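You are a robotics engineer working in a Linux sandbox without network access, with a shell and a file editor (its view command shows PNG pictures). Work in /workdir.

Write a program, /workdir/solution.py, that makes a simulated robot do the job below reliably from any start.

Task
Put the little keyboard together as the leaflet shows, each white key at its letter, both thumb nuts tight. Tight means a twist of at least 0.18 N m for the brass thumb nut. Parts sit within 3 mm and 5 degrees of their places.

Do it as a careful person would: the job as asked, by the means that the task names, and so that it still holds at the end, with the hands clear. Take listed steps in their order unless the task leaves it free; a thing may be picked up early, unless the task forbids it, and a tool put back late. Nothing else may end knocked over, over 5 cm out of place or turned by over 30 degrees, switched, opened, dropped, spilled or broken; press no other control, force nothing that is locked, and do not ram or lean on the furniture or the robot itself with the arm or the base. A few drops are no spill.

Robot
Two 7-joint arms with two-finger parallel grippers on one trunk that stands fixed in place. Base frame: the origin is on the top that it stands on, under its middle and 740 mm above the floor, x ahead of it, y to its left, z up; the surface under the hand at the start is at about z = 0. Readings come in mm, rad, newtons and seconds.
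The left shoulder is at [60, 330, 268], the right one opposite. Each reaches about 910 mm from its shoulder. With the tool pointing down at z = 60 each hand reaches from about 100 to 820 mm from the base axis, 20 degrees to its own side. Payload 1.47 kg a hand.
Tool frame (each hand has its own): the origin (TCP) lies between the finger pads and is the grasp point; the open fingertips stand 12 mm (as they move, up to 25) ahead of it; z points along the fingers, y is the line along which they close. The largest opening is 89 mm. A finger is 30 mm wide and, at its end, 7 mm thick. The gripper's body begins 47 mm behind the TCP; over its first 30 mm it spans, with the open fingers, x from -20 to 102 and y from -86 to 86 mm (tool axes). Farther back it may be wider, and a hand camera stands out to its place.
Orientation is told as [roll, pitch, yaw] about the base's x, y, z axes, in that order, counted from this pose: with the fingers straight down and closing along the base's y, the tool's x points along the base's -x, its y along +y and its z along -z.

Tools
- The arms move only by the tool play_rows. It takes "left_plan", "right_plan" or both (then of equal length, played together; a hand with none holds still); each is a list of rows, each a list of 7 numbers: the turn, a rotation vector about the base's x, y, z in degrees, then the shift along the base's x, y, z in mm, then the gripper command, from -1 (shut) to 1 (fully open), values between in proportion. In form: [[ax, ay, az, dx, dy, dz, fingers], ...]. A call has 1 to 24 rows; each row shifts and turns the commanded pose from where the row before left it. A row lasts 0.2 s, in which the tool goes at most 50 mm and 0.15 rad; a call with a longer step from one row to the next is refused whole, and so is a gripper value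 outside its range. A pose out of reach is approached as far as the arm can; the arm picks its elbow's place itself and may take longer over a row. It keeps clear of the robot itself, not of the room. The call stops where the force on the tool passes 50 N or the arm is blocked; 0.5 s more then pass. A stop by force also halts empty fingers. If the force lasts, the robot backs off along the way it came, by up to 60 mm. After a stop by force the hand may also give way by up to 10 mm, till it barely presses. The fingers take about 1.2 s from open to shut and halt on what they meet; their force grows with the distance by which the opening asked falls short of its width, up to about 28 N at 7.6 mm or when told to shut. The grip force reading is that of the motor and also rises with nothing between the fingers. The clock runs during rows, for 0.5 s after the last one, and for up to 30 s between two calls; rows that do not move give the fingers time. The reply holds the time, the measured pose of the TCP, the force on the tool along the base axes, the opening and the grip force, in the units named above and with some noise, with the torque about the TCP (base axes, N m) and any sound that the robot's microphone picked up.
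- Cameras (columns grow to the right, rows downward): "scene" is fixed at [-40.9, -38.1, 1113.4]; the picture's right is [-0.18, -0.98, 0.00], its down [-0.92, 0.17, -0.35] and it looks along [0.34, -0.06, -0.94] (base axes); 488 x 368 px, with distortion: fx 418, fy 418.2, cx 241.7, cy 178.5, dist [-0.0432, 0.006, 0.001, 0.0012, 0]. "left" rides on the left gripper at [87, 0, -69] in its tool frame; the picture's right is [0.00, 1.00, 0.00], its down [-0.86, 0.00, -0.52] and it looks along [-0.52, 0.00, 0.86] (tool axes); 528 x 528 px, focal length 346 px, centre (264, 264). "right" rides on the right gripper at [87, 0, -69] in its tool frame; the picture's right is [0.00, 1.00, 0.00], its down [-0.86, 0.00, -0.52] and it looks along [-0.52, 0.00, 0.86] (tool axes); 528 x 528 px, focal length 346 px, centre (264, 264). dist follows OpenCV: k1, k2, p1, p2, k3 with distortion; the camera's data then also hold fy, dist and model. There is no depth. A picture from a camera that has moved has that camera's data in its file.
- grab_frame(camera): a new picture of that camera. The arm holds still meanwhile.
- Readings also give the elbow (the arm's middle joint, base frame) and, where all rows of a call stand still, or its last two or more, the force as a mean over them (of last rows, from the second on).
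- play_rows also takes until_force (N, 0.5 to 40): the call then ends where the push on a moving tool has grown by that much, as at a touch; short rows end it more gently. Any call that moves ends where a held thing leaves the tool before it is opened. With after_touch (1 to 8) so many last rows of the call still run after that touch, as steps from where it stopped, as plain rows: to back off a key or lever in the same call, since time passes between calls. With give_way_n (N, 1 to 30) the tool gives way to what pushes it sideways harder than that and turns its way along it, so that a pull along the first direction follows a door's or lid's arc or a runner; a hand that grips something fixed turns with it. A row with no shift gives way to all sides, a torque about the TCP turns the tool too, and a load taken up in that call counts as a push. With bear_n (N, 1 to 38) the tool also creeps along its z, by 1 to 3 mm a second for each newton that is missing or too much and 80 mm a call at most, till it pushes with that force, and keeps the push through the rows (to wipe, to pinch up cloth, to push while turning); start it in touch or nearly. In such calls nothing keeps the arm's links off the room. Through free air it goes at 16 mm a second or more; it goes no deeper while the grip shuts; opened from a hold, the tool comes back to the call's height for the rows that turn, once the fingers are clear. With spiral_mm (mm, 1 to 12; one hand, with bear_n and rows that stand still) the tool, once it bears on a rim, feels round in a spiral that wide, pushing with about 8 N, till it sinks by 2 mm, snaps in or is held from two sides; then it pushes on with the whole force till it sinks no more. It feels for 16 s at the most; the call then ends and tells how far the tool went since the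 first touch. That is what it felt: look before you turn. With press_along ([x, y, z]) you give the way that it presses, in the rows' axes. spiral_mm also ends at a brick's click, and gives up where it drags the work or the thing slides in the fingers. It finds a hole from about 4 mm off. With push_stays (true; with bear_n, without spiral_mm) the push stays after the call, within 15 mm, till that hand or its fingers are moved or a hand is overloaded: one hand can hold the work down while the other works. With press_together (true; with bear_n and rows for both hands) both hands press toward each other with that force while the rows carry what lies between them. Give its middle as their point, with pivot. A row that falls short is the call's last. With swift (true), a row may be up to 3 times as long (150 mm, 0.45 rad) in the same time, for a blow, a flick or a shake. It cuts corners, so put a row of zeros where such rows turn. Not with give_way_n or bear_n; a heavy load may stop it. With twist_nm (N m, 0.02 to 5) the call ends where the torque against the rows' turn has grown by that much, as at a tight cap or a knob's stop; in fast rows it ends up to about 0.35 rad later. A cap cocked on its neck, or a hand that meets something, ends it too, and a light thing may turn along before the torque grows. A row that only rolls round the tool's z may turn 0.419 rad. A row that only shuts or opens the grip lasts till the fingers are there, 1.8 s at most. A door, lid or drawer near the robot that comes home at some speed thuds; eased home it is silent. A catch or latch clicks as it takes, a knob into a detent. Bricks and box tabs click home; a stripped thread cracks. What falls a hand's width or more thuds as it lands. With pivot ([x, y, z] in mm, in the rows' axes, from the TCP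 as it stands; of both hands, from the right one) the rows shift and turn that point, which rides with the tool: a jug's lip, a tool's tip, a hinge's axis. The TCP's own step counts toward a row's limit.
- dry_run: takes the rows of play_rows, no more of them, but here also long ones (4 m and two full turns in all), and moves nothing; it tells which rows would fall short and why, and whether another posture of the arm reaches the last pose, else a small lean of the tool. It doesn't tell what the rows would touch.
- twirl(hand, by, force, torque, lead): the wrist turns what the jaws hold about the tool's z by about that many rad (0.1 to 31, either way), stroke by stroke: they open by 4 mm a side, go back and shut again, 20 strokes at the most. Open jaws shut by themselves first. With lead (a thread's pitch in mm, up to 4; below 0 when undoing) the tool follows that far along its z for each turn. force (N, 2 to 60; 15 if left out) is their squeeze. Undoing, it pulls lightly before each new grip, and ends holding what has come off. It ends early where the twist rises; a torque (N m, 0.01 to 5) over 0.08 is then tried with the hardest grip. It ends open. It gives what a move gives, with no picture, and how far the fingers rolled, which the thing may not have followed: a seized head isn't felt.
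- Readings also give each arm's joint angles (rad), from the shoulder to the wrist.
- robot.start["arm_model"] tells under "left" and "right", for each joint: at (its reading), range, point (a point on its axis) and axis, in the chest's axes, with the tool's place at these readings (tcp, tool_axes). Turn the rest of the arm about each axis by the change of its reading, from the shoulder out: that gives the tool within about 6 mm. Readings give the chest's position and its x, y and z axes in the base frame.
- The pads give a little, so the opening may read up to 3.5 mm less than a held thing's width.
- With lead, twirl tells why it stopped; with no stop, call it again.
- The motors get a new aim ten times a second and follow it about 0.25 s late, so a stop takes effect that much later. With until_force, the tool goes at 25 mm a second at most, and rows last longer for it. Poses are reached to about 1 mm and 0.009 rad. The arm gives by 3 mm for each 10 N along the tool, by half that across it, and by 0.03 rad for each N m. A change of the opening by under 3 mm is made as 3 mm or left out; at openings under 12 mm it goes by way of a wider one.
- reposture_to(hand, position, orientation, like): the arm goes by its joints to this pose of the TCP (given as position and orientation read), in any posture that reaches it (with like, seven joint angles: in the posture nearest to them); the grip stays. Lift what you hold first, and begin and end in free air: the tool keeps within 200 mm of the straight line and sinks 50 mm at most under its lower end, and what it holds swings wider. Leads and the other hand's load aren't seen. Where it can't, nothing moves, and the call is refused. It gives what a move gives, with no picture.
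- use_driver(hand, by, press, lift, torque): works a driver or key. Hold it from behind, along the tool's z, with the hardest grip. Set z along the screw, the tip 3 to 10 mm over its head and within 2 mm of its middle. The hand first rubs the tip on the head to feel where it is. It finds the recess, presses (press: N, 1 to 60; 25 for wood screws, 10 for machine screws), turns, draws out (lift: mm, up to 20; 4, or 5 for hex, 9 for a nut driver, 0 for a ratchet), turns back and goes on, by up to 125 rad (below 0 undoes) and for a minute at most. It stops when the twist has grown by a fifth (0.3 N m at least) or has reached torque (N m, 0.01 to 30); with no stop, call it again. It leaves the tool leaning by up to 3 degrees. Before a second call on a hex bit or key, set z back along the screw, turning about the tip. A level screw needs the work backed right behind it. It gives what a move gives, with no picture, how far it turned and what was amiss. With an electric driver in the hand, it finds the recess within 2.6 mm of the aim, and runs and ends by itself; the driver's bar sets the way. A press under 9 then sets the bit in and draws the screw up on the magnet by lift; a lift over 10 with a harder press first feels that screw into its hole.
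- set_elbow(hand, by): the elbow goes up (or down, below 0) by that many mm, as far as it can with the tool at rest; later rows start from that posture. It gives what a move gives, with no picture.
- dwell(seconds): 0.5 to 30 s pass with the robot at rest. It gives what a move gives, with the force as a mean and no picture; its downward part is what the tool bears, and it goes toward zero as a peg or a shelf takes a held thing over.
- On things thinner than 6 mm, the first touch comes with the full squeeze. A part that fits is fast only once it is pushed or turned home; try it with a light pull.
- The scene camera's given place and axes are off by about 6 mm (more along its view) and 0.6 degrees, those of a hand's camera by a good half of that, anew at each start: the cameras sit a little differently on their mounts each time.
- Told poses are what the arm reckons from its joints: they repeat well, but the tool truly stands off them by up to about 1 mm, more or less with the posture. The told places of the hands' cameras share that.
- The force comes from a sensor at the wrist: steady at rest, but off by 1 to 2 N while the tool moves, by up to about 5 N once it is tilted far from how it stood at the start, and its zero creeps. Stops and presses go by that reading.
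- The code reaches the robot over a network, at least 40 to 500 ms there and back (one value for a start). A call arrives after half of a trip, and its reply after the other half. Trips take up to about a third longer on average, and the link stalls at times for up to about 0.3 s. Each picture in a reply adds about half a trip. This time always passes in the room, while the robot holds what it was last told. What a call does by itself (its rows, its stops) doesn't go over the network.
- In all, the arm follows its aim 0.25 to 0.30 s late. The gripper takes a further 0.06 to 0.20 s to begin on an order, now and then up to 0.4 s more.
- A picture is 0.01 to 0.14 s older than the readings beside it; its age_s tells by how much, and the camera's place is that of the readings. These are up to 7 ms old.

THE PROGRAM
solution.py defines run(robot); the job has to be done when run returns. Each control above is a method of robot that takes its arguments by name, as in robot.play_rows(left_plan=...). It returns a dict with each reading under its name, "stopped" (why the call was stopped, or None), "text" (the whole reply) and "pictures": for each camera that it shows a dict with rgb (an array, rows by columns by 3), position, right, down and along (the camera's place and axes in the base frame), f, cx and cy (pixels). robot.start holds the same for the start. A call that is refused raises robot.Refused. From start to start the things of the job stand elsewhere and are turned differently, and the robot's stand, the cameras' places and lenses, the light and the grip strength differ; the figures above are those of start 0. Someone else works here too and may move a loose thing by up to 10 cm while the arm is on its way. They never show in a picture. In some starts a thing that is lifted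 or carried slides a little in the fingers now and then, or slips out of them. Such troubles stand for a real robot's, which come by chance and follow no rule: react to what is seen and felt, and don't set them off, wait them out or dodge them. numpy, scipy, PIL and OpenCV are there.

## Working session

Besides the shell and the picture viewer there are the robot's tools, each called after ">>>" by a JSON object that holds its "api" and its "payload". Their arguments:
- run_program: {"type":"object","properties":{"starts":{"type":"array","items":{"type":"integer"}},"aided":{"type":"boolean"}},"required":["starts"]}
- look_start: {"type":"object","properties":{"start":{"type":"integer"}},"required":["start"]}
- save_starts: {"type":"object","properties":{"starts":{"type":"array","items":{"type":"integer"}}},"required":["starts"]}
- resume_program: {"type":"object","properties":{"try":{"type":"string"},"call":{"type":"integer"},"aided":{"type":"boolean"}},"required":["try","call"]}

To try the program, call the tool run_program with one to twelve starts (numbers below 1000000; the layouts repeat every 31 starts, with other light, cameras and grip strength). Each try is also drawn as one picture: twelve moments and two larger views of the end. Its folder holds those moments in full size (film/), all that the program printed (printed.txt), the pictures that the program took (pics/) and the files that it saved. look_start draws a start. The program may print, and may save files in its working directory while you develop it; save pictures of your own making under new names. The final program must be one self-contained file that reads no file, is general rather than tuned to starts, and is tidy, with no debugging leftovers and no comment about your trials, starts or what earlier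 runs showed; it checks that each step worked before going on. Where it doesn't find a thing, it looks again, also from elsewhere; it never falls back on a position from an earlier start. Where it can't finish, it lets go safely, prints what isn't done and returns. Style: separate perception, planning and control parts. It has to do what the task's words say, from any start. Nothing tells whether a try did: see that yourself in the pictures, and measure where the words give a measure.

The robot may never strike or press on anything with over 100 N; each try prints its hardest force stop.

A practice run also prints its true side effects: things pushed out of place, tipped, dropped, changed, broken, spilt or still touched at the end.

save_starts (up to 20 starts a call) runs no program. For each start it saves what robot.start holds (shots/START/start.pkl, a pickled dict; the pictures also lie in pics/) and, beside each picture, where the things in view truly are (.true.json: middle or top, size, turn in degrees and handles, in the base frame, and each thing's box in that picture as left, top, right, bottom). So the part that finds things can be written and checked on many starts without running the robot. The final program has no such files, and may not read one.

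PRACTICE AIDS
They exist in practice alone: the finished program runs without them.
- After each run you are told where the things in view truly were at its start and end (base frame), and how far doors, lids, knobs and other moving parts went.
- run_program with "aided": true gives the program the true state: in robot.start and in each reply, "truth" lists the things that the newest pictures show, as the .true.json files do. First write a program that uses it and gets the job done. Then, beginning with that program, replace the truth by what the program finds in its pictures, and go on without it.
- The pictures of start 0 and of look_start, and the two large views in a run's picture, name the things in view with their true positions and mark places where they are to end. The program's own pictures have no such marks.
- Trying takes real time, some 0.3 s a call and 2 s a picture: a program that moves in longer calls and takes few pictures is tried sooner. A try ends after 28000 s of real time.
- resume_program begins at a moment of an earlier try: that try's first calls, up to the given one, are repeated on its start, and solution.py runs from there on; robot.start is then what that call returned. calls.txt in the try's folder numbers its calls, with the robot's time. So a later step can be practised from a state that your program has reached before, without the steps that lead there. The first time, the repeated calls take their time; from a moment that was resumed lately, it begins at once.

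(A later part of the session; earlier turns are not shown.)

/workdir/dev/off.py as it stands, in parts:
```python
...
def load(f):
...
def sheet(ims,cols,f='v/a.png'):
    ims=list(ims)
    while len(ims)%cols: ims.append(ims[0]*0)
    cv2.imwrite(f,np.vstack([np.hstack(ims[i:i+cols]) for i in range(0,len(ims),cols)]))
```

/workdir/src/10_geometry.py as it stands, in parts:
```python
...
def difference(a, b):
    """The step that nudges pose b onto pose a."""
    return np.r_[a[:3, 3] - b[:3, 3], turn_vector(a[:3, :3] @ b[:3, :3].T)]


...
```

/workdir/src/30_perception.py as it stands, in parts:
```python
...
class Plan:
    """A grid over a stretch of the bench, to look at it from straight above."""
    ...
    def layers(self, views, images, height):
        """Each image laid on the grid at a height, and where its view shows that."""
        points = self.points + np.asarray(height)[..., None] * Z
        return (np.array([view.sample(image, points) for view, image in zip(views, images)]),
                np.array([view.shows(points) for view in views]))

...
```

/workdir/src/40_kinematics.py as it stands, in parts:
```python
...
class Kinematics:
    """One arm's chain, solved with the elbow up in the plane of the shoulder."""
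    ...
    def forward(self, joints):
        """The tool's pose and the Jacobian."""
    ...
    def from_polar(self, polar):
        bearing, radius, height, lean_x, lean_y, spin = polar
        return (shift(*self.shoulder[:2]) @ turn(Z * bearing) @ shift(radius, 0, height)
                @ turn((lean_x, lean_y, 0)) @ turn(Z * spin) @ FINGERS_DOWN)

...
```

```bash
cd /workdir; cat src/30_perception.py src/40_kinematics.py src/60_control.py
```

```text
# =============================================================================
# Perception
# =============================================================================


class Camera:
    """What is learnt about one hand camera: how it sits on its mount, and its colour cast."""

    def __init__(self):
        self.mount = np.eye(4)
        self.gains = np.ones(3, np.float32)


class View:
    """One picture of a hand camera."""

    def __init__(self, picture, camera, tool, opening):
        self.camera, self.tool, self.opening = camera, tool, opening
        self.image = np.asarray(picture["rgb"], np.float32)
        self.focal = picture["f"]
        self.centre = np.array([picture["cx"], picture["cy"]]) - 0.5
        u, _, vt = np.linalg.svd(np.c_[picture["right"], picture["down"], picture["along"]])
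        self.told = pose(picture["position"], u @ vt)
        self.size = np.array(self.image.shape[1::-1])
        self.refresh()

    def refresh(self):
        """Takes over what is now known of the camera."""
        self.pose = self.told @ self.camera.mount
        self.eye = self.pose[:3, 3]
        self.paints = {}
        fingers = self.silhouette(finger_solids(self.opening), self.tool)
        self.clear = 1 - cv2.dilate(fingers, np.ones((5, 5), np.uint8))

    def local(self, points):
        return (points - self.eye) @ self.pose[:3, :3]

    def project(self, points):
        local = self.local(points)
        return self.centre + self.focal * local[..., :2] / np.maximum(local[..., 2:], 1)

    def silhouette(self, solids, where):
        mask = np.zeros(self.image.shape[:2], np.uint8)
        for solid in solids:
            corners = np.clip(self.project(apply(where, solid.corners)), -4000, 4000)
            cv2.fillConvexPoly(mask, cv2.convexHull(np.round(corners).astype(np.int32)), 1)
        return mask

    def shows(self, points, obstacles=()):
        """Which points lie in the picture, hidden by neither fingers nor obstacles."""
        pixels = np.round(self.project(points)).astype(int)
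        seen = ((pixels > 3) & (pixels < self.size - 4)).all(-1)
        seen[seen] = self.clear[pixels[seen][:, 1], pixels[seen][:, 0]] > 0
        for body, where in obstacles:
            if seen.any():
                back = inverse(where)
                seen[seen] = ~body.hides(apply(back, points[seen]), apply(back, self.eye))
        return seen

    def sample(self, image, points):
        pixels = self.project(points).astype(np.float32)
        values = cv2.remap(image, pixels if pixels.ndim == 3 else pixels[None], None, cv2.INTER_LINEAR)
        return values if pixels.ndim == 3 else values[0]


class Outline:
    """The edge points of a shape that one view should show."""

    def __init__(self, view, shape, where, obstacles=()):
        self.view = view
        sight = apply(inverse(where), view.eye) - shape.points
        facing = np.einsum("nkj,nj->nk", shape.normals, sight) > 0
        rim = facing[:, 0] != facing[:, 1]
        index = np.flatnonzero(rim | (facing.all(1) & shape.sharp))
        self.local, self.tangents = shape.points[index], shape.tangents[index]
        self.place(where)
        spans = view.project(apply(where, self.local[:, None] + shape.spans[index])) - self.pixels[:, None]
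        keep = rim[index] | (np.abs(np.einsum("nkj,nj->nk", spans, self.normals)).min(1) > 3)
        self.expected = keep.sum()
        keep[keep] = view.shows(self.points[keep], [(shape, where), *obstacles])
        self.local, self.tangents, self.rim = self.local[keep], self.tangents[keep], rim[index][keep]
        self.place(where)

    def __len__(self):
        return len(self.local)

    def place(self, where):
        self.points = apply(where, self.local)
        self.pixels = self.view.project(self.points)
        self.along = unit(self.view.project(apply(where, self.local + self.tangents)) - self.pixels)
        self.normals = self.along[:, ::-1] * (1, -1)

    def profiles(self, image, offsets):
        grid = self.pixels[:, None] + offsets[:, None] * self.normals[:, None]
        return sum(cv2.remap(image, (grid + k * self.along[:, None]).astype(np.float32), None,
                             cv2.INTER_CUBIC, borderMode=cv2.BORDER_REPLICATE)
                   for k in (-1.5, -0.5, 0.5, 1.5)) / 4

    def find_edges(self, reach):
        """For each point, the offset in pixels of the likeliest edge and its contrast."""
        offsets = np.arange(-reach - 1.5, reach + 1.6, 0.5)
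        profile = self.profiles(self.view.image, offsets)
        slope = np.linalg.norm(profile[:, 2:] - profile[:, :-2], axis=2)
        before, here, after = slope[:, :-2], slope[:, 1:-1], slope[:, 2:]
        contrast = here / (profile[:, 2:-2].mean(2) + 25)
        peak = (here >= before) & (here > after) & (contrast > 0.05)
        merit = peak * np.sqrt(contrast) * np.exp(-(offsets[2:-2] / reach) ** 2)
        place = offsets[2:-2] + 0.25 * (before - after) / np.minimum(before - 2 * here + after, -1e-6)
        best = np.arange(len(self)), merit.argmax(1)
        return place[best] * peak[best], contrast[best] * peak[best]

    def gradients(self):
        """How far each point moves across its edge, in pixels, for 1 mm along the base axes."""
        local = self.view.local(self.points)
        depth = -(self.normals * local[:, :2]).sum(1) / local[:, 2]
        return (np.c_[self.normals, depth] * self.view.focal / local[:, 2:]) @ self.view.pose[:3, :3].T


def robust_step(jacobian, offsets, weights, scale, stiffness, pull):
    """The step that explains most offsets, drawn towards pull by a stiffness matrix."""
    step = np.zeros(jacobian.shape[1])
    for widen in (3, 2, 1.5, 1, 1, 1):
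        w = weights / (1 + ((offsets - jacobian @ step) / (scale * widen)) ** 2)
        step = np.linalg.solve(jacobian.T @ (jacobian * w[:, None]) + stiffness,
                               jacobian.T @ (w * offsets) + stiffness @ pull)
    return step


def calibrate(camera, views, chassis, obstacles=()):
    """Finds how the camera sits on its mount from views of the chassis; gives the chassis' pose."""
    stiffness = np.diag(1 / np.array([20, 20, 0.02, 1e-4, 1e-4, 0.2, 2, 2, 2, 0.005, 0.005, 0.005]) ** 2)
    for reach in (16, 12, 8, 6, 4, 3, 2, 2):
        rows, offsets, weights = [], [], []
        for view in views:
            if reach > 8 and view.eye[2] < 250:
                continue
            outline = Outline(view, CHASSIS, chassis, obstacles)
            if len(outline) < 100:
                continue
            offset, contrast = outline.find_edges(max(2, min(reach, reach * 200 / view.eye[2])))
            g, axes = outline.gradients(), view.pose[:3, :3]
            rows.append(np.c_[g, np.cross(outline.points - chassis[:3, 3], g),
                              -g @ axes, -np.cross(outline.points - view.eye, g) @ axes])
            offsets.append(offset)
            weights.append(np.minimum(contrast / 0.25, 1))
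        level = shift(*chassis[:2, 3], BOARD_TOP) @ turn(Z * heading(chassis[:3, 0]))
        pull = np.r_[difference(level, chassis), difference(np.eye(4), camera.mount)]
        step = robust_step(np.vstack(rows), np.concatenate(offsets), np.concatenate(weights),
                           reach / 5, stiffness, pull)
        chassis = nudged(chassis, step[:6])
        camera.mount = camera.mount @ nudged(np.eye(4), step[6:])
        for view in views:
            view.refresh()
    return chassis, float(np.median(np.abs(np.concatenate(offsets)[np.concatenate(weights) > 0.5])))


class Plan:
    """A grid over a stretch of the bench, to look at it from straight above."""

    def __init__(self, low, high, cell):
        self.low, self.cell = np.array(low, float), cell
        self.points = np.stack(np.meshgrid(np.arange(low[0], high[0], cell),
                                           np.arange(low[1], high[1], cell), [0.0]), -1)[:, :, 0]

    def layers(self, views, images, height):
        """Each image laid on the grid at a height, and where its view shows that."""
        points = self.points + np.asarray(height)[..., None] * Z
        return (np.array([view.sample(image, points) for view, image in zip(views, images)]),
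                np.array([view.shows(points) for view in views]))

    def mosaic(self, views, images, height):
        values, seen = self.layers(views, images, height)
        return ((values * seen).sum(0) / np.maximum(seen.sum(0), 1)).astype(np.float32)

    def match(self, image, pattern, radius, headings):
        """The best response at each cell to a pattern(x, y) of weights, and its heading."""
        ticks = self.cell * np.arange(-(radius // self.cell), radius // self.cell + 1)
        x, y = np.meshgrid(ticks, ticks)
        responses = np.array([
            cv2.filter2D(image, -1, pattern(c * x + s * y, c * y - s * x).astype(np.float32),
                         borderType=cv2.BORDER_CONSTANT)
            for c, s in zip(np.cos(headings), np.sin(headings))])
        return responses.max(0), headings[responses.argmax(0)]


def redness(view):
    red, green, _ = cv2.split(cv2.GaussianBlur(view.image, (0, 0), 1) * view.camera.gains)
    return (red - green) / (red + green + 20)


def find_chassis(views):
    """The chassis' rough pose, from its red felt rails and the green circuit board between them."""
    def rails(x, y):
        inside = (x > KEYS_FROM - 12) & (x < KEYS_TO + 20) & (y > -74) & (y < 90)
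        keys = (x > KEYS_FROM) & (x < KEYS_TO)
        stripes = sum(sign * ((y > a) & (y < b))
                      for sign, a, b in ((1, 56, 78), (-1, -2, 48), (1, -22, -8), (1, -70, -42)))
        weights = (keys * stripes - (keys * stripes)[inside].mean()) * inside
        return weights / np.abs(weights).sum()

    plan = Plan((100, -750), (750, 750), 3)
    image = plan.mosaic(views, [redness(v) for v in views], BOARD_TOP + 18)
    response, headings = plan.match(image, rails, 180, np.radians(np.arange(0, 360, 3)))
    best = np.unravel_index(response.argmax(), response.shape)
    if response[best] < 0.12:
        return None
    return shift(*plan.points[best][:2], BOARD_TOP) @ turn(Z * headings[best])


# =============================================================================
# Planning
# =============================================================================

JOINT_RESERVE = np.array([0.15, 0.15, 0.15, 0.04, 0.15, 0.15, 0.2])
FINGERS_DOWN = pose(axes=np.diag([1.0, -1.0, -1.0]))


def upright_tool(position, camera_heading):
    """The tool pointing down, with its camera standing out towards a heading."""
    return pose(position) @ turn(Z * camera_heading) @ FINGERS_DOWN


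class Kinematics:
    """One arm's chain, solved with the elbow up in the plane of the shoulder."""

    def __init__(self, start, name):
        model, chest = start["arm_model"][name], np.array(start["chest position"], float)
        self.rest = np.array(model["at"])
        self.low, self.high = np.array(model["range"]).T
        self.points = np.array(model["point"]) + chest
        self.axes = unit(model["axis"])
        self.tool = pose(np.array(model["tcp"]) + chest, np.array(model["tool_axes"]).T)
        self.shoulder = self.points[0]
        self.side = np.sign(self.shoulder[1])
        self.spin_sign = -np.sign(self.axes[6] @ self.tool[:3, 2])

    def forward(self, joints):
        """The tool's pose and the Jacobian."""
        chain, points, axes = np.eye(4), [], []
        for point, axis, angle in zip(self.points, self.axes, joints - self.rest):
            points.append(apply(chain, point))
            axes.append(chain[:3, :3] @ axis)
            link = turn(axis * angle)
            link[:3, 3] = point - link[:3, :3] @ point
            chain = chain @ link
        tool = chain @ self.tool
        return tool, np.c_[np.cross(axes, tool[:3, 3] - points), axes].T

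    def polar(self, tool):
        """The pose as bearing, radius and height about the shoulder, two leans and a spin."""
        offset = tool[:3, 3] - self.shoulder
        local = turn(-Z * heading(offset)) @ pose(axes=tool[:3, :3])
        lean = unit(np.cross(-Z, local[:3, 2])) * angle_between(-Z, local[:3, 2])
        spin = heading((turn(-lean) @ local)[:3, 0])
        return np.array([heading(offset), np.hypot(*offset[:2]), tool[2, 3], lean[0], lean[1], spin])

    def from_polar(self, polar):
        bearing, radius, height, lean_x, lean_y, spin = polar
        return (shift(*self.shoulder[:2]) @ turn(Z * bearing) @ shift(radius, 0, height)
                @ turn((lean_x, lean_y, 0)) @ turn(Z * spin) @ FINGERS_DOWN)

    def solve(self, tool):
        """The joint angles for a pose, or None where it is out of reach."""
        polar = self.polar(tool)
        if not (abs(polar[0]) < 2.0 and 90 < polar[1] < 800):
            return None
        joints = np.array([polar[0] * self.axes[0, 2], 0, 0, 2.0, 0, 1.1, polar[5] * self.spin_sign])
        free = [0, 1, 3, 4, 5, 6]
        scale = np.array([1, 1, 1, 300, 300, 300.0])
        for _ in range(40):
            reached, jacobian = self.forward(joints)
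            error = difference(tool, reached) * scale
            if np.abs(error).max() < 0.2:
                joints[[4, 6]] = wrap(joints[[4, 6]])
                return joints if self.margin(joints) > 0 else None
            j = jacobian[:, free] * scale[:, None]
            step = np.linalg.solve(j.T @ j + 100 * np.eye(6), j.T @ error)
            joints[free] += step / max(1, np.abs(step).max() / 0.4)
        return None

    def margin(self, joints):
        """How far the joints stay from their ends and the elbow from being stretched."""
        room = np.minimum(joints - self.low, self.high - joints) - JOINT_RESERVE
        return min(room.min(), joints[3] - 0.75)


# =============================================================================
# Control
# =============================================================================

MAX_ROWS = 24
ROW_TURN = 0.14


class Link:
    """The connection to the robot; it keeps the newest readings."""

    def __init__(self, robot):
        self.robot = robot
        self.readings = robot.start

    def call(self, control, **arguments):
        self.readings = getattr(self.robot, control)(**arguments)
        return self.readings


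class Arm:
    """Moves one arm and keeps track of the pose that it was last told to take."""

    def __init__(self, link, name):
        self.link, self.name = link, name
        self.kinematics = Kinematics(link.robot.start, name)
        self.asked_opening = self.opening
        self.aim, self.aim_weight = self.tool, 1

    def reading(self, what):
        return np.array(self.link.readings[f"{self.name}_{what}"], float)

    @property
    def tool(self):
        axes = Rotation.from_euler("xyz", self.reading("orientation")).as_matrix() @ np.diag([-1, 1, -1.0])
        return pose(self.reading("position"), axes)

    @property
    def opening(self):
        return float(self.reading("opening"))

    @property
    def joints(self):
        return self.reading("joint angles")

    def play(self, steps, **options):
        """Plays steps of shift and turn; tells whether they ran without a stop."""
        fingers = float(np.clip(2 * self.asked_opening / FULL_OPENING - 1, -1, 1))
        for first in range(0, len(steps), MAX_ROWS):
            batch = steps[first:first + MAX_ROWS]
            rows = [[*np.degrees(s[3:]).tolist(), *s[:3].tolist(), fingers] for s in batch]
            reply = self.link.call("play_rows", **{f"{self.name}_plan": rows}, **options)
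            if reply["stopped"]:
                self.aim, self.aim_weight = self.tool, 0
                return False
            for step in batch:
                self.aim = nudged(self.aim, step)
        self.settle_aim()
        return True

    def settle_aim(self):
        """Averages the readings in free air, which scatter about the commanded pose."""
        if np.linalg.norm(self.reading("contact_force")) > 4:
            return
        error = difference(self.tool, self.aim)
        if np.abs(error[:3]).max() > 2 or np.abs(error[3:]).max() > 0.02:
            self.aim_weight = 0
        self.aim_weight = min(self.aim_weight + 1, 8)
        self.aim = nudged(self.aim, error / self.aim_weight)

    def follow(self, path, stride=45.0, **options):
        steps, last = [], self.aim
        for target in path:
            step = difference(target, last)
            count = int(max(np.linalg.norm(step[:3]) / stride, np.linalg.norm(step[3:]) / ROW_TURN)) + 1
            steps += [step / count] * count
            last = target
        return self.play(steps, **options)

    def move(self, target, stride=45.0, **options):
        return self.follow([target], stride, **options)

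    def set_opening(self, opening):
        self.asked_opening = opening
        self.play([np.zeros(6)])

    def polar(self):
        """The polar form of the aim, with the spin counted the way the wrist is wound."""
        polar = self.kinematics.polar(self.aim)
        wound = self.joints[6] * self.kinematics.spin_sign
        polar[5] = wound + wrap(polar[5] - wound)
        return polar

    def swing(self, target):
        start, end = self.polar(), self.kinematics.polar(target)
        change = end - start
        length = np.hypot(change[0] * max(start[1], end[1]), np.hypot(change[1], change[2]))
        count = int(max(length / 42, (abs(change[0] + change[5]) + np.hypot(*change[3:5])) / 0.13)) + 1
        return self.follow([self.kinematics.from_polar(start + change * (k + 1) / count) for k in range(count)])

    def reposture(self, target):
        """Goes to a pose by the joints, into the elbow-up posture."""
        orientation = Rotation.from_matrix(target[:3, :3] @ np.diag([-1, 1, -1.0])).as_euler("xyz")
        self.link.call("reposture_to", hand=self.name, position=target[:3, 3].tolist(),
                       orientation=orientation.tolist(), like=self.kinematics.solve(target).tolist())
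        self.aim, self.aim_weight = self.tool, 1
```

```bash
cd /workdir; cat dev/off.py dev/t_cal.py dev/e6.py; cat dev/e5.py
```

```text
import os; os.environ['OPENBLAS_NUM_THREADS']='1'
import pickle,glob,sys,time
for _f in sorted(glob.glob('/workdir/src/*.py')): exec(compile(open(_f).read(),_f,'exec'))
np.set_printoptions(suppress=True,linewidth=200)
def load(f):
    o,truth,start=pickle.load(open(f,'rb')); cams={h:Camera() for h in('left','right')}; V=[]
    cf=f.replace('data.pkl','cal.pkl'); ch=None
    if os.path.exists(cf):
        ch,m=pickle.load(open(cf,'rb'))
        for h in m: cams[h].mount=m[h]
    for d in o:
        v=View(d['pic'],cams[d['hand']],d['tool'],d['opening']); v.tag=d['tag']; v.hand=d['hand']; v.truth=d['truth']; V.append(v)
    return V,cams,ch,truth,start
def overlay(v,items,sc=1.5,gam=.7,mask=True,around=None):
    im=cv2.resize((255*(v.image/255.)**gam).astype(np.uint8),None,fx=sc,fy=sc,interpolation=cv2.INTER_CUBIC)
    if mask: cv2.drawContours(im,cv2.findContours(cv2.resize(1-v.clear,None,fx=sc,fy=sc),0,1)[0],-1,(255,0,255),1)
    for sh,T in items:
        for p in Outline(v,sh,T).pixels: cv2.circle(im,tuple(np.round(((p+.5)*sc-.5)*4).astype(int).tolist()),3,(0,255,255),-1,cv2.LINE_AA,2)
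    if around is not None:
        c=(v.project(around[0])+.5)*sc-.5; im=cv2.getRectSubPix(im,(around[1],around[1]),tuple(map(float,c)))
    return np.ascontiguousarray(im[...,::-1])
def sheet(ims,cols,f='v/a.png'):
    ims=list(ims)
    while len(ims)%cols: ims.append(ims[0]*0)
    cv2.imwrite(f,np.vstack([np.hstack(ims[i:i+cols]) for i in range(0,len(ims),cols)]))
exec(open('dev/off.py').read())
for f in sys.argv[1:]:
    cf=f.replace('data.pkl','cal.pkl')
    if os.path.exists(cf): os.remove(cf)
    V,cams,_,truth,_=load(f); t=time.time()
    c0=find_chassis([v for v in V if v.tag=='survey']); tr=[x for x in truth if 'chassis' in x['name']][0]
    print(f,tr['centre'],tr['yaw'],c0[:2,3],round(np.degrees(heading(c0[:3,0]))),round(time.time()-t,1))
    for h in cams:
        c,e=calibrate(cams[h],[v for v in V if v.hand==h and v.tag in('survey','cal')],c0)
        d=difference(cams[h].mount,np.eye(4)); print('  ',h,c[:3,3].round(2),np.degrees(heading(c[:3,0])).round(2),round(e,2),d[:3].round(1),(d[3:]*1000).round(1),round(time.time()-t,1))
    pickle.dump((c,{h:cams[h].mount for h in cams}),open(cf,'wb'))
import pickle,time
FULL_OPENING=89.
def run(robot):
    link=Link(robot); arms={n:Arm(link,n) for n in('left','right')}; out=[]; truth={}; t0=time.time()
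    def note(r):
        for t in r.get('truth',[]): truth[(t['name'],tuple(t['centre']))]=t
    note(robot.start)
    def snap(a,tag):
        r=robot.grab_frame(camera=a.name); note(r); out.append(dict(tag=tag,hand=a.name,pic=r['pictures'][a.name],tool=a.tool,opening=a.opening,truth=r['truth'],joints=a.joints,ik=a.kinematics.solve(a.tool)))
    park=lambda a:a.kinematics.from_polar([.6*a.kinematics.side,260,280,0,0,0])
    for a in sorted(arms.values(),key=lambda a:-a.tool[1,3]*a.kinematics.side): a.reposture(a.kinematics.from_polar([.3*a.kinematics.side,280,330,0,0,0]))
    ch=[t for t in truth.values() if 'chassis' in t['name']][0]; c=np.array(ch['centre'])
    for a in arms.values():
        k=a.kinematics
        for y in sorted(c[1]+np.array([-400,-240,-80,80,240,400.]),key=lambda y:-abs(y)):
            if y*k.side>=-70:
                T=shift(370,y,420)@turn(-Y*.543)@FINGERS_DOWN@shift(-87,0,69); a.swing(T); snap(a,'survey')
        p=k.polar(pose(c)); 
        for z,spin in((200,0),(135,-1.8),(135,0),(135,1.8)):
            a.swing(k.from_polar([p[0],min(p[1],620),z,0,0,spin])); snap(a,'cal')
        a.move(shift(z=40)@a.aim)
        todo=[t for t in truth.values() if ('wheel' in t['name'] or 'cover' in t['name'] or (t['name'].endswith('key') and (t['tilt'] or abs(t['yaw']+90)>8))) and t['centre'][1]*k.side>0]
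        for t in sorted(todo,key=lambda t:t['centre'][1]*k.side):
            p=k.polar(pose(t['centre']))
            for z,spin in((170,-.7),(110,.7)):
                a.swing(k.from_polar([p[0],max(p[1],190),z,0,0,spin])); snap(a,t['name'])
        a.swing(park(a))
    pickle.dump((out,list(truth.values()),{k:v for k,v in robot.start.items() if k!='pictures'}),open('data.pkl','wb')); print(len(out),time.time()-t0)
def run(robot):
    b=Bot(robot); D=rpyd(0,0,180); aim={}
    def rp(h,p,R): repost(b,h,p,R); aim[h]=(np.array(p,float),R)
    def mv(h,p,R=None,step=45,**k):
        p0,Ra=aim[h]; R=Ra if R is None else R
        d=np.array(p,float)-p0; w=Rot.from_matrix(R@Ra.T).as_rotvec()
        n=int(max(1,np.ceil(np.linalg.norm(d)/step),np.ceil(np.linalg.norm(w)/.14))); row=[*np.degrees(w/n),*(d/n),b.g[h]]
        aim[h]=(np.array(p,float),R)
        while n>0:
            m=min(n,24); n-=m
            if b.rows(h,[row]*m,**k)['stopped']: aim[h]=b.pose(h); break
        if np.linalg.norm(aim[h][0]-b.pose(h)[0])>2: print('short',p); aim[h]=b.pose(h)
    def s(h,n):
        l=b.last; print(n,l[h+'_position'],'F',l[h+'_contact_force'],'T',l[h+'_torque'],'o',l[h+'_opening'],[x for x in l['text'].split('\n') if not x.startswith(('t:','left_','right_','chest')) and 'joints allow' not in x])
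    def pick(h,x,y,z,yaw,op):
        R=rpyd(0,0,yaw); b.g[h]=op/44.5-1; mv(h,[x,y,130],R); mv(h,[x,y,z],step=15); b.grip(h,0); s(h,'grip'); mv(h,[x,y,130],step=25)
    def put(h,x,y,z,yaw,op,name,hov=30):
        mv(h,[x,y,140],rpyd(0,0,yaw)); mv(h,[x,y,z+hov],step=20); b.snap(h,name+'_a')
        mv(h,[x,y,z-1],step=2,until_force=5); s(h,name+' down %.1f'%z); b.snap(h,name+'_b')
        if op: b.grip(h,op); s(h,'open'); mv(h,[x,y,130],step=15); b.snap(h,name+'_c')
    rp('right',[300,-450,250],D); rp('left',[450,200,200],D)
    p=23.5; pins=[-60+v for v in [3*p/5*(i+.5) for i in range(5)]+[3*p+4*p/7*(i+.5) for i in range(7)]+[7.5*p]]
    for n,i,x,y,a in(('C',0,568.04,196.01,2),('D',2,388.08,130.53,-2),('E',4,568.47,73.82,1),('F',5,388.19,248.85,-1)):
        pick('left',x-70,y-70*np.radians(a),29+25-6,180+a,32)
        put('left',514.75-70,-150-pins[i]-(.3 if n=='F' else 0),48+25-6,180,17.5,n)
    mv('left',[300,350,200])
    for n,i,x,y,a in(('Cs',1,537.31,-362.99,2),('Ds',3,537.32,-410.68,-1)):
        pick('right',x-62,y-62*np.radians(a),41+25-8,180+a,32)
        put('right',514.75-62,-150-pins[i],60+25-8,180,17,n)
    pick('right',299.2,-493,35.6+25+10,195,36); put('right',445-40.3,-150+95,54+25+10,180,22,'mod',40)
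    pick('right',198.4,-454.7,24.6+25+10,207,36); put('right',445-40.3,-150+131,54+25+10,180,22,'pitch',40)
    mv('right',[380,-250,330])
    pick('left',195.2,48.2,17+24.5-8,83.3,55)
    mv('left',[400,50,260],D); mv('left',[400,50,260],rpyd(80,0,180))
    b.look('right',[400,20,255],220,rpyd(0,-45,90),'under');b.look('right',[440,20,255],190,rpyd(0,-25,120),'under2'); aim['right']=b.pose('right')
    mv('right',[300,-380,200],D)
    mv('left',[400,50,260],D); mv('left',[450,-50,200],rpyd(0,0,90))
    put('left',514.75,-184,11+29+17+24.5-8,90,40,'cover',40)
    mv('left',[300,350,200],D)
    for n,x,y,u in(('n0',285.2,-380.2,-73),('n1',304.2,-425.1,141)):
        pick('right',x,y,26.6+24.8-9,180,45); put('right',514.75,-150-u,11+46+15.6+24.8-9,180,0,n,22)
        for k in range(3):
            b.last=robot.twirl(hand='right',by=31,force=15,torque=.25,lead=1.0); s('right','twirl')
        aim['right']=b.pose('right'); b.g['right']=0; mv('right',[514.75,-150-u,140]); b.snap('right',n+'_c')
```

```bash
cd /workdir; python3 -c "
import pickle
d=pickle.load(open('shots/0/start.pkl','rb'))
print(d.keys())
print(d['arm_model']['left'])
print(d['text'][:1500])
"; ls shots/0 shots/0/pics; python3 -c "
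import json
t=json.load(open('/workdir/shots/0/pics/000_scene.true.json'))
print(json.dumps(t)[:1500])"; ls runs/010_start4 runs/009_start0 | head -120
```

```text
dict_keys(['stopped', 'text', 't', 'left_position', 'left_orientation', 'left_contact_force', 'left_torque', 'left_opening', 'left_grip_force', 'left_joint angles', 'left_elbow', 'right_position', 'right_orientation', 'right_contact_force', 'right_torque', 'right_opening', 'right_grip_force', 'right_joint angles', 'right_elbow', 'chest position', 'chest axes', 'pictures', 'arm_model'])
{'at': [1.07757, -0.52517, -0.42499, 2.17817, -0.20996, 1.45229, -2.4117], 'range': [[-3.05433, 3.05433], [-2.02458, 2.05949], [-3.05433, 3.05433], [-0.05236, 3.15905], [-3.05433, 3.05433], [-1.65806, 3.10669], [-3.05433, 3.05433]], 'point': [[60.0, 330.0, 0.0], [60.0, 330.0, 0.0], [-9.6, 459.4, 253.5], [29.1, 433.2, 277.5], [300.1, 212.5, 312.1], [300.1, 212.5, 312.1], [356.7, 161.9, 215.1]], 'axis': [[0.0, 0.0, -1.0], [0.8808, 0.4735, 0.0], [0.2374, -0.4417, -0.8652], [0.6336, 0.7456, -0.2067], [-0.7402, 0.6619, 0.1187], [0.6666, 0.7454, 0.0003], [0.0001, -0.0005, 1.0]], 'slides': [False, False, False, False, False, False, False], 'tcp': [356.7, 162.0, 65.3], 'tool_axes': [[-1.0, -0.0002, 0.0001], [-0.0002, 1.0, 0.0005], [-0.0001, 0.0005, -1.0]]}
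t: 0.0
left_position: [356.7, 161.8, 333.4]
left_orientation: [0.0, 0.0, 0.0]
left_contact_force: [0.0, 0.1, 0.0]
left_torque: [-0.01, 0.01, 0.0]
left_opening: 88.8
left_grip_force: 0.1
left_joint angles: [1.077, -0.525, -0.424, 2.178, -0.209, 1.452, -2.412]
left_elbow: [29.0, 432.9, 545.8]
right_position: [432.5, -245.3, 341.4]
right_orientation: [0.0, 0.0, -0.002]
right_contact_force: [-0.1, 0.0, -0.1]
right_torque: [0.0, -0.01, 0.0]
right_opening: 88.8
right_grip_force: 0.1
right_joint angles: [1.62, -0.766, -0.942, 2.002, -0.597, 1.641, -2.347]
right_elbow: [111.0, -508.8, 500.0]
chest position: [0.0, 0.0, 267.9]
chest axes: [[1.0, -0.0004, 0.0], [0.0004, 1.0, 0.0], [0.0, 0.0, 1.0]]
shots/0:
pics
start.pkl

shots/0/pics:
000_left.json
000_left.png
000_left.true.json
000_right.json
000_right.png
000_right.true.json
000_scene.json
000_scene.png
000_scene.true.json
{"time_s": 0.0, "things": [{"name": "keyboard chassis", "centre": [445.0, -150.0, 40.0], "size": [334.0, 186.0, 58.0], "yaw": -90.0, "tilt": 0, "foot_top_z": [11.0, 69.0], "box": [188, 110, 315, 192]}, {"name": "low c white key", "centre": [501.0, 189.0, 20.0], "size": [22.0, 149.0, 18.0], "yaw": -88.0, "tilt": 0, "foot_top_z": [11.0, 29.0], "box": [127, 137, 139, 178]}, {"name": "d white key", "centre": [321.0, 133.0, 20.0], "size": [22.0, 149.0, 18.0], "yaw": -92.0, "tilt": 0, "foot_top_z": [11.0, 29.0], "box": [153, 184, 164, 236]}, {"name": "e white key", "centre": [501.0, 77.0, 20.0], "size": [22.0, 149.0, 18.0], "yaw": -89.0, "tilt": 0, "foot_top_z": [11.0, 29.0], "box": [167, 124, 177, 172]}, {"name": "f white key", "centre": [321.0, 245.0, 20.0], "size": [23.0, 149.0, 18.0], "yaw": -91.0, "tilt": 0, "foot_top_z": [11.0, 29.0], "box": [111, 190, 124, 244]}, {"name": "g white key", "centre": [321.0, 77.0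, 20.0], "size": [22.0, 149.0, 18.0], "yaw": -88.0, "tilt": 0, "foot_top_z": [11.0, 29.0], "box": [171, 180, 187, 233]}, {"name": "a white key", "centre": [501.0, 133.0, 20.0], "size": [22.0, 149.0, 18.0], "yaw": -92.0, "tilt": 0, "foot_top_z": [11.0, 29.0], "box": [147, 127, 158, 175]}, {"name": "b white key", "centre": [321.0, 189.0, 20.0], "size": [23.0, 149.0, 18.0], "yaw": -89.0, "tilt": 0, "foot_top_z": [11.0, 29.0], "box": [133, 187, 145, 239]}, {"name": "high c white key", "centre": [512.0, 307.0, 19.0], "size": [23.0, 149.0, 18.0], "yaw": -6.0, "tilt": 8, "foot_
runs/009_start0:
C_a.pkl
C_b.pkl
C_c.pkl
Cs_a.pkl
Cs_b.pkl
Cs_c.pkl
D_a.pkl
D_b.pkl
D_c.pkl
Ds_a.pkl
Ds_b.pkl
Ds_c.pkl
E_a.pkl
E_b.pkl
E_c.pkl
F_a.pkl
F_b.pkl
F_c.pkl
calls.txt
cover_a.pkl
cover_b.pkl
cover_c.pkl
film
film.png
mod_a.pkl
mod_b.pkl
mod_c.pkl
n0_a.pkl
n0_b.pkl
n0_c.pkl
n1_a.pkl
n1_b.pkl
n1_c.pkl
pics
pitch_a.pkl
pitch_b.pkl
pitch_c.pkl
printed.txt
solution.py
under.pkl
under2.pkl

runs/010_start4:
cal.pkl
calls.txt
data.pkl
film
film.png
pics
printed.txt
solution.py
```

View /workdir/start0/pics/000_scene.png

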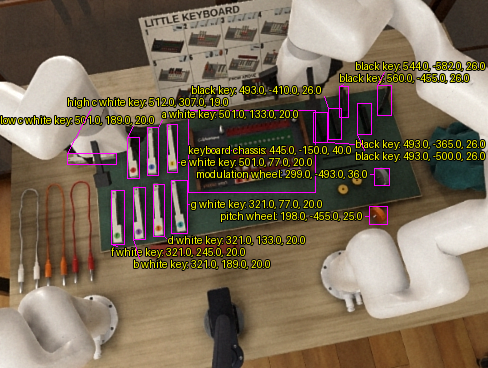

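```bash
cd /workdir; cat > dev/t1.py <<'E'
exec(open('dev/off.py').read())
ims=[]
for s in (4,9,12,21):
    V,cams,ch,truth,start=load(f'runs/010_start{s}/data.pkl')
    S=[v for v in V if v.tag=='survey']
    print(s,[(v.hand[0],v.tag) for v in V])
    plan=Plan((60,-800),(760,800),1.25)
    val,seen=plan.layers(S,[v.image for v in S],22.)
    w=np.array([1/(1+((plan.points[...,:2]-v.eye[:2])**2).sum(-1)/100**2)**4 for v in S])*seen
    m=(val*w[...,None]).sum(0)/np.maximum(w.sum(0),1e-12)[...,None]
    ims.append(np.ascontiguousarray((255*(m/255)**.7).astype(np.uint8).transpose(1,0,2)[::-1,::-1,::-1]))
sheet(ims[:2],1); sheet(ims[2:],1,'v/b.png')
E
python3 dev/t1.py
```

```text
4 [('l', 'survey'), ('l', 'survey'), ('l', 'survey'), ('l', 'survey'), ('l', 'cal'), ('l', 'cal'), ('l', 'cal'), ('l', 'cal'), ('l', 'high c white key'), ('l', 'high c white key'), ('r', 'survey'), ('r', 'survey'), ('r', 'survey'), ('r', 'cal'), ('r', 'cal'), ('r', 'cal'), ('r', 'cal'), ('r', 'black key'), ('r', 'black key'), ('r', 'modulation wheel'), ('r', 'modulation wheel'), ('r', 'black key'), ('r', 'black key'), ('r', 'black key'), ('r', 'black key'), ('r', 'pitch wheel'), ('r', 'pitch wheel')]
9 [('l', 'survey'), ('l', 'survey'), ('l', 'survey'), ('l', 'cal'), ('l', 'cal'), ('l', 'cal'), ('l', 'cal'), ('l', 'high c white key'), ('l', 'high c white key'), ('r', 'survey'), ('r', 'survey'), ('r', 'survey'), ('r', 'survey'), ('r', 'cal'), ('r', 'cal'), ('r', 'cal'), ('r', 'cal'), ('r', 'hinge cover'), ('r', 'hinge cover'), ('r', 'black key'), ('r', 'black key'), ('r', 'black key'), ('r', 'black key'), ('r', 'black key'), ('r', 'black key'), ('r', 'pitch wheel'), ('r', 'pitch wheel'), ('r', 'modulation wheel'), ('r', 'modulation wheel'), ('r', 'black key'), ('r', 'black key')]
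12 [('l', 'survey'), ('l', 'survey'), ('l', 'survey'), ('l', 'cal'), ('l', 'cal'), ('l', 'cal'), ('l', 'cal'), ('l', 'high c white key'), ('l', 'high c white key'), ('r', 'survey'), ('r', 'survey'), ('r', 'survey'), ('r', 'survey'), ('r', 'cal'), ('r', 'cal'), ('r', 'cal'), ('r', 'cal'), ('r', 'modulation wheel'), ('r', 'modulation wheel'), ('r', 'pitch wheel'), ('r', 'pitch wheel'), ('r', 'black key'), ('r', 'black key')]
21 [('l', 'survey'), ('l', 'survey'), ('l', 'survey'), ('l', 'survey'), ('l', 'cal'), ('l', 'cal'), ('l', 'cal'), ('l', 'cal'), ('l', 'hinge cover'), ('l', 'hinge cover'), ('l', 'high c white key'), ('l', 'high c white key'), ('r', 'survey'), ('r', 'survey'), ('r', 'survey'), ('r', 'cal'), ('r', 'cal'), ('r', 'cal'), ('r', 'cal'), ('r', 'modulation wheel'), ('r', 'modulation wheel'), ('r', 'black key'), ('r', 'black key'), ('r', 'black key'), ('r', 'black key'), ('r', 'black key'), ('r', 'black key'), ('r', 'pitch wheel'), ('r', 'pitch wheel'), ('r', 'black key'), ('r', 'black key')]
```

View /workdir/v/a.png

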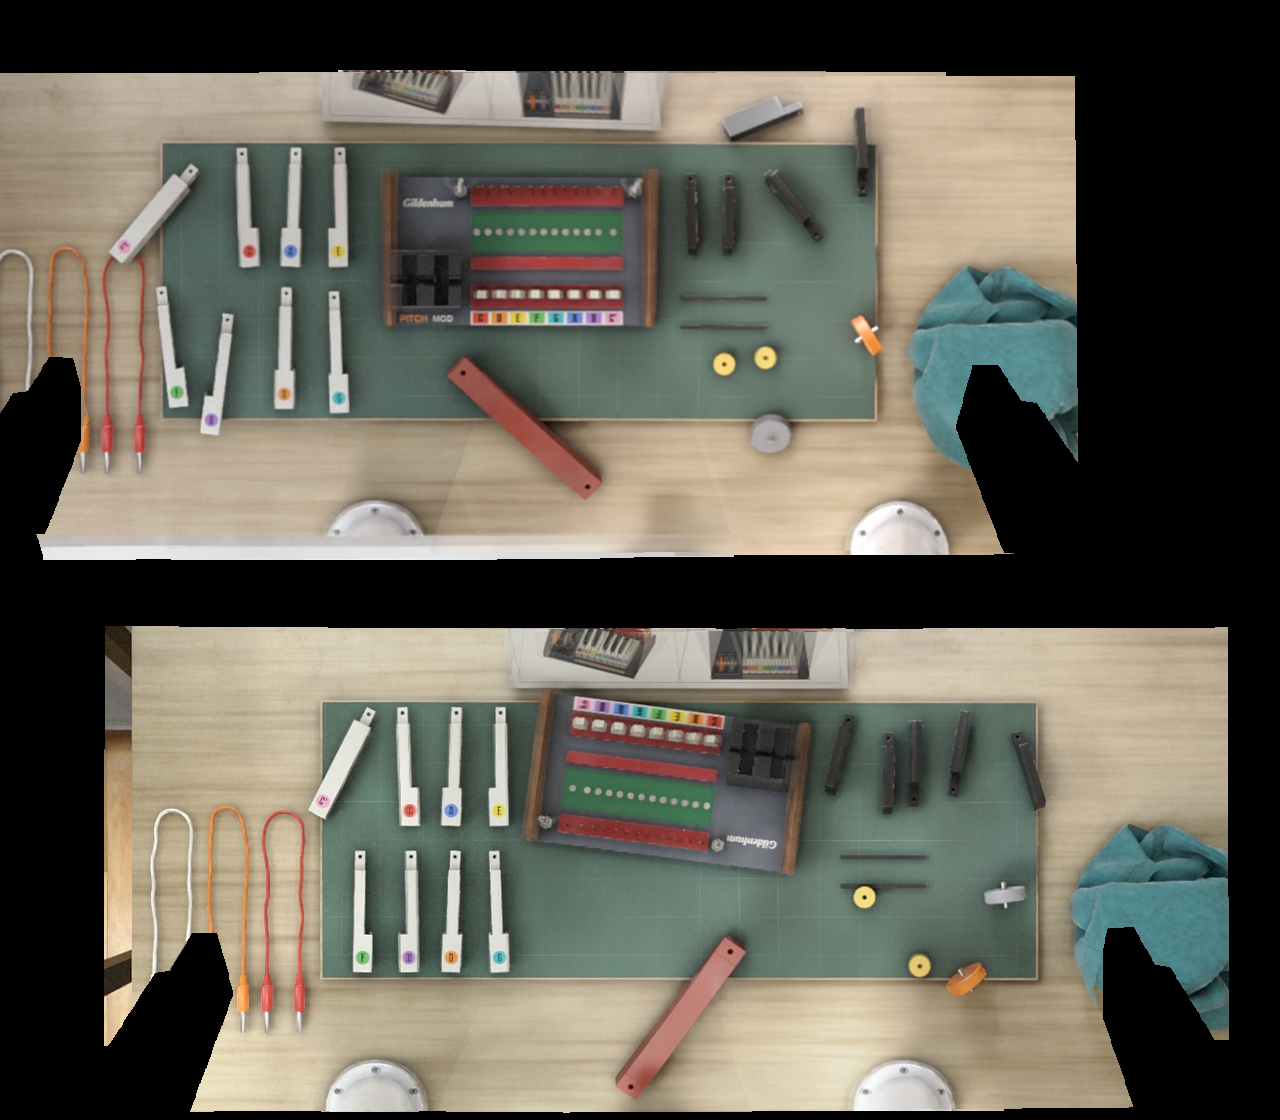

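View /workdir/v/b.png

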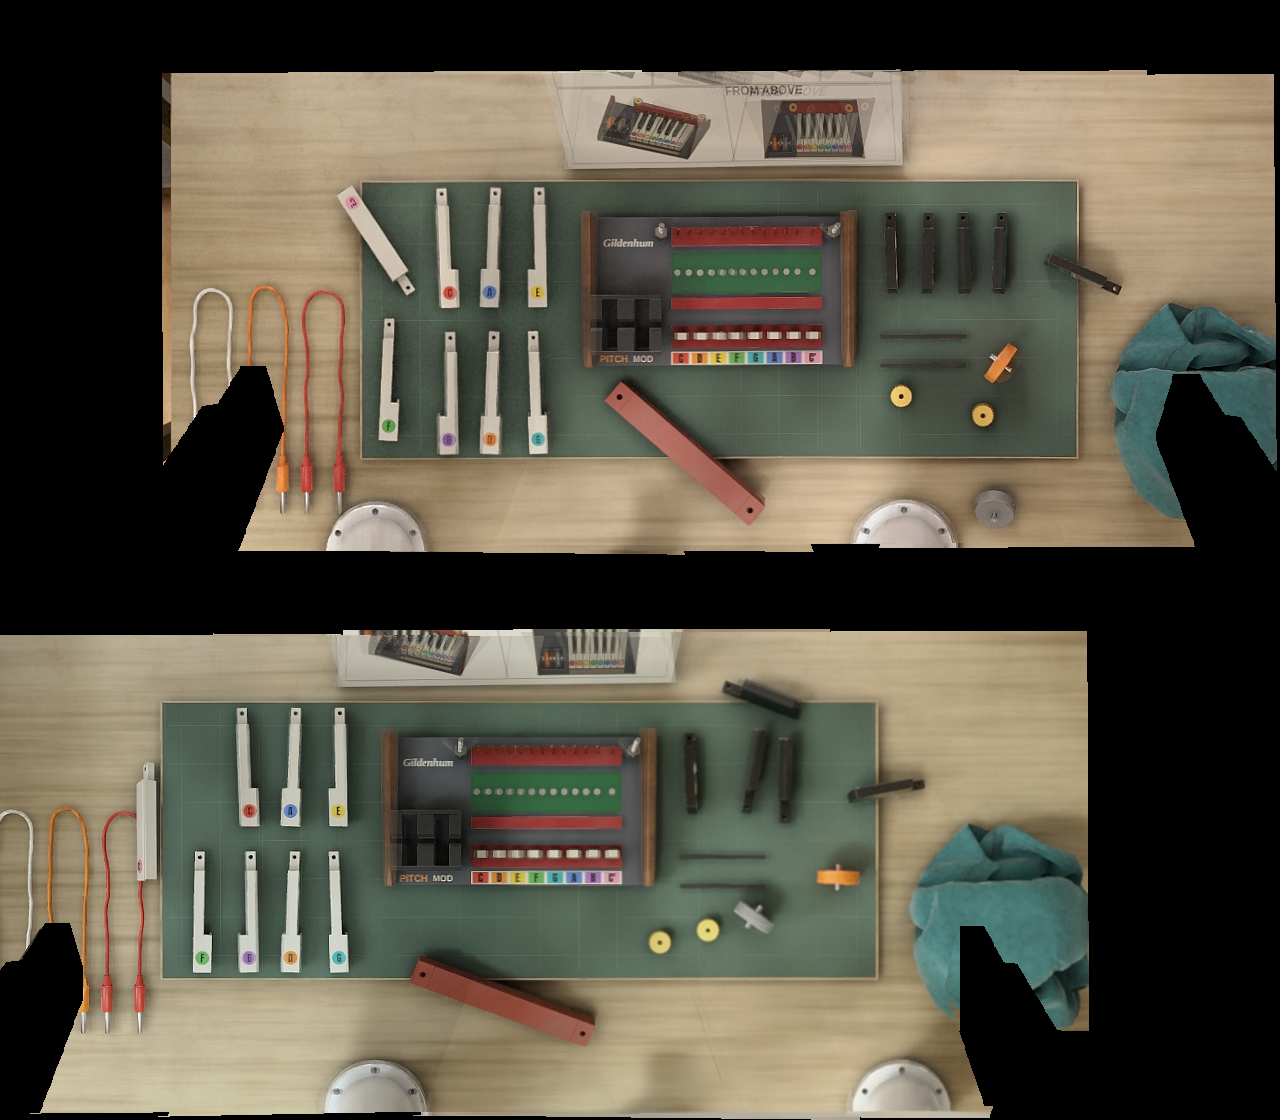

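```bash
cd /workdir; cat > dev/t2.py <<'E'
exec(open('dev/off.py').read())
import json
for s in range(31):
    T={}
    for f in glob.glob(f'shots/{s}/pics/*.true.json'):
        for t in json.load(open(f))['things']: T[(t['name'],tuple(t['centre']))]=t
    for t in T.values():
        c=np.array(t['centre']); r=[np.hypot(c[0]-60,c[1]-y) for y in(330,-330)]
        if min(r)<235 and max(r)>640 and ('key' in t['name'] or 'wheel' in t['name'] or 'cover' in t['name'] or 'nut' in t['name']) and min(r)<205 or ('wheel' in t['name'] and t['tilt']):
            print(s,t['name'][:8],c.astype(int).tolist(),'r',int(min(r)),'b',int(np.degrees(np.arctan2(c[1]-(330,-330)[np.argmin(r)],c[0]-60))),'yaw',t['yaw'],'tilt',t['tilt'],t['foot_top_z'])
o,_,_=pickle.load(open('runs/010_start12/data.pkl','rb'))
for d in o:
    if 'mod' in d['tag']: print(d['tool'][:3,3],d['joints'],d['ik'])
E
python3 dev/t2.py; grep -n twirl runs/009_start0/printed.txt | cut -c1-420
```

```text
0 pitch wh [198, -455, 25] r 186 b -42 yaw 117.0 tilt 0 [0.0, 49.0]
1 pitch wh [275, -60, 36] r 345 b 51 yaw 76.0 tilt 147 [2.0, 70.0]
4 modulati [216, -165, 15] r 227 b 46 yaw 12.0 tilt 103 [-11.0, 41.0]
5 pitch wh [197, -426, 25] r 167 b -35 yaw 149.0 tilt 0 [0.0, 49.0]
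5 modulati [371, -511, 36] r 359 b -30 yaw -79.0 tilt 3 [10.0, 62.0]
9 pitch wh [240, -409, 36] r 196 b -23 yaw -149.0 tilt 0 [11.0, 60.0]
12 modulati [119, -444, 15] r 128 b -62 yaw 167.0 tilt 110 [-7.0, 38.0]
14 pitch wh [193, -435, 15] r 169 b -38 yaw 167.0 tilt 71 [-10.0, 40.0]
15 b white  [243, 398, 20] r 195 b 20 yaw 81.0 tilt 0 [11.0, 29.0]
23 pitch wh [233, -437, 36] r 203 b -31 yaw 20.0 tilt 0 [11.0, 60.0]
[ 147.2 -498.6  169.1] [-1.48  -1.15   0.363  2.967  0.342  1.314  0.38 ] [-1.09403371 -1.09114527  0.          2.98103091  0.0000591   1.25174294  0.70360506]
[ 147.1 -499.3  109.9] [-1.143 -0.993  0.061  3.119  0.065  1.019 -0.752] [-1.09891218 -0.98968425  0.          3.11864095  0.00299867  1.01744339 -0.70980945]
45:twirl [514.8, -76.9, 90.3] F [0.0, -0.1, -0.1] T [0.02, 0.0, -0.03] o 38.8 ['fingers rolled: 18.5', 'strokes: 7']
46:twirl [514.1, -77.2, 87.8] F [-0.5, 0.4, -0.4] T [-0.06, -0.07, -0.04] o 38.8 ['fingers rolled: 15.708', 'strokes: 6']
47:twirl [514.7, -76.8, 87.2] F [0.1, 0.0, -0.4] T [0.01, 0.01, -0.04] o 39.6 ['fingers rolled: 3.595', 'strokes: 4', 'stopped: the twist at the wrist rose to the torque asked for']
51:twirl [514.6, -291.1, 89.9] F [-0.6, -0.2, -0.8] T [0.04, -0.09, -0.04] o 38.4 ['fingers rolled: 19.024', 'strokes: 7']
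52:twirl [515.0, -291.4, 87.4] F [-0.1, -0.1, -0.3] T [0.02, -0.02, -0.04] o 38.4 ['fingers rolled: 15.708', 'strokes: 6']
53:twirl [515.1, -291.5, 86.7] F [-0.2, -0.3, -0.6] T [0.05, -0.03, -0.04] o 38.4 ['fingers rolled: 3.176', 'strokes: 4', 'stopped: the twist at the wrist rose to the torque asked for']
```

```bash
cd /workdir; cat > dev/t3.py <<'E'
exec(open('dev/off.py').read())
st=pickle.load(open('shots/0/start.pkl','rb')); k=Kinematics(st,'right')
def solve(tool,j3):
    polar=k.polar(tool); j=np.array([polar[0]*k.axes[0,2]-j3*.8,-.9,j3,2.9,j3*.8,1.1,polar[5]*k.spin_sign]); free=[0,1,3,4,5,6]; scale=np.array([1,1,1,300,300,300.])
    for _ in range(60):
        r,J=k.forward(j); e=difference(tool,r)*scale
        if np.abs(e).max()<.2: return j
        J=J[:,free]*scale[:,None]; s=np.linalg.solve(J.T@J+100*np.eye(6),J.T@e); j[free]+=s/max(1,np.abs(s).max()/.4)
for r in (128,167,186,210):
  for z in (40,60):
    for j3 in (0,.5,1,1.3,1.6):
        j=solve(k.from_polar([0,r,z,0,0,0]),j3); print(r,z,j3,None if j is None else j.round(2))
for ly in(-.2,.2,.35,.5): print(ly,solve(k.from_polar([0,128,40,0,ly,0]),0).round(2))
E
python3 dev/t3.py | awk 'NR<=40 && $2==40 || NR>40'; python3 - <<'E'
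import re
t=open('/workdir/runs/009_start0/calls.txt').read().split('\n'); print(len(t)); print('\n'.join(x[:200] for x in t[:8]))
E
```

```text
128 40 0 [-0.   -1.8   0.    3.49  0.    1.44 -0.  ]
128 40 0.5 [ 0.06 -1.75  0.5   3.48  0.5   1.45 -0.11]
128 40 1 [ 0.01 -1.7   1.    3.45  0.99  1.53 -0.25]
128 40 1.3 [-0.06 -1.76  1.3   3.43  1.26  1.68 -0.34]
128 40 1.6 [-0.11 -1.92  1.6   3.41  1.5   1.92 -0.4 ]
167 40 0 [-0.   -0.87  0.    3.31  0.    0.71 -0.  ]
167 40 0.5 [-0.19 -0.89  0.5   3.29  0.57  0.77 -0.29]
167 40 1 [-0.46 -1.06  1.    3.24  1.05  1.01 -0.56]
167 40 1.3 [-0.64 -1.39  1.3   3.2   1.31  1.37 -0.7 ]
167 40 1.6 [-0.73 -2.    1.6   3.19  1.58  2.   -0.77]
186 40 0 [-0.   -0.69  0.    3.24  0.    0.59 -0.  ]
186 40 0.5 [-0.25 -0.72  0.5   3.22  0.55  0.65 -0.31]
186 40 1 [-0.57 -0.9   1.    3.17  1.02  0.88 -0.59]
186 40 1.3 [-0.77 -1.25  1.3   3.13  1.3   1.26 -0.76]
186 40 1.6 [-0.88 -2.07  1.6   3.11  1.62  2.07 -0.84]
210 40 0 [-0.   -0.52  0.    3.16  0.    0.51 -0.  ]
210 40 0.5 [-0.31 -0.55  0.5   3.14  0.5   0.56 -0.3 ]
210 40 1 [-0.66 -0.72  1.    3.09  0.95  0.75 -0.6 ]
210 40 1.3 [-0.89 -1.08  1.3   3.05  1.25  1.11 -0.79]
210 40 1.6 [-1.03 -2.21  1.6   3.03  1.68  2.2  -0.88]
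151
1 3.4 s reposture_to
2 7.6 s reposture_to
3 9.4 s play_rows
4 11.5 s play_rows
5 13.4 s play_rows
6 15.1 s play_rows
7 17.5 s play_rows
8 19.0 s play_rowsTraceback (most recent call last):
  File "/workdir/dev/t3.py", line 13, in <module>
    for ly in(-.2,.2,.35,.5): print(ly,solve(k.from_polar([0,128,40,0,ly,0]),0).round(2))
                                       ^^^^^^^^^^^^^^^^^^^^^^^^^^^^^^^^^^^^^^^^^^^^^^
AttributeError: 'NoneType' object has no attribute 'round'
```

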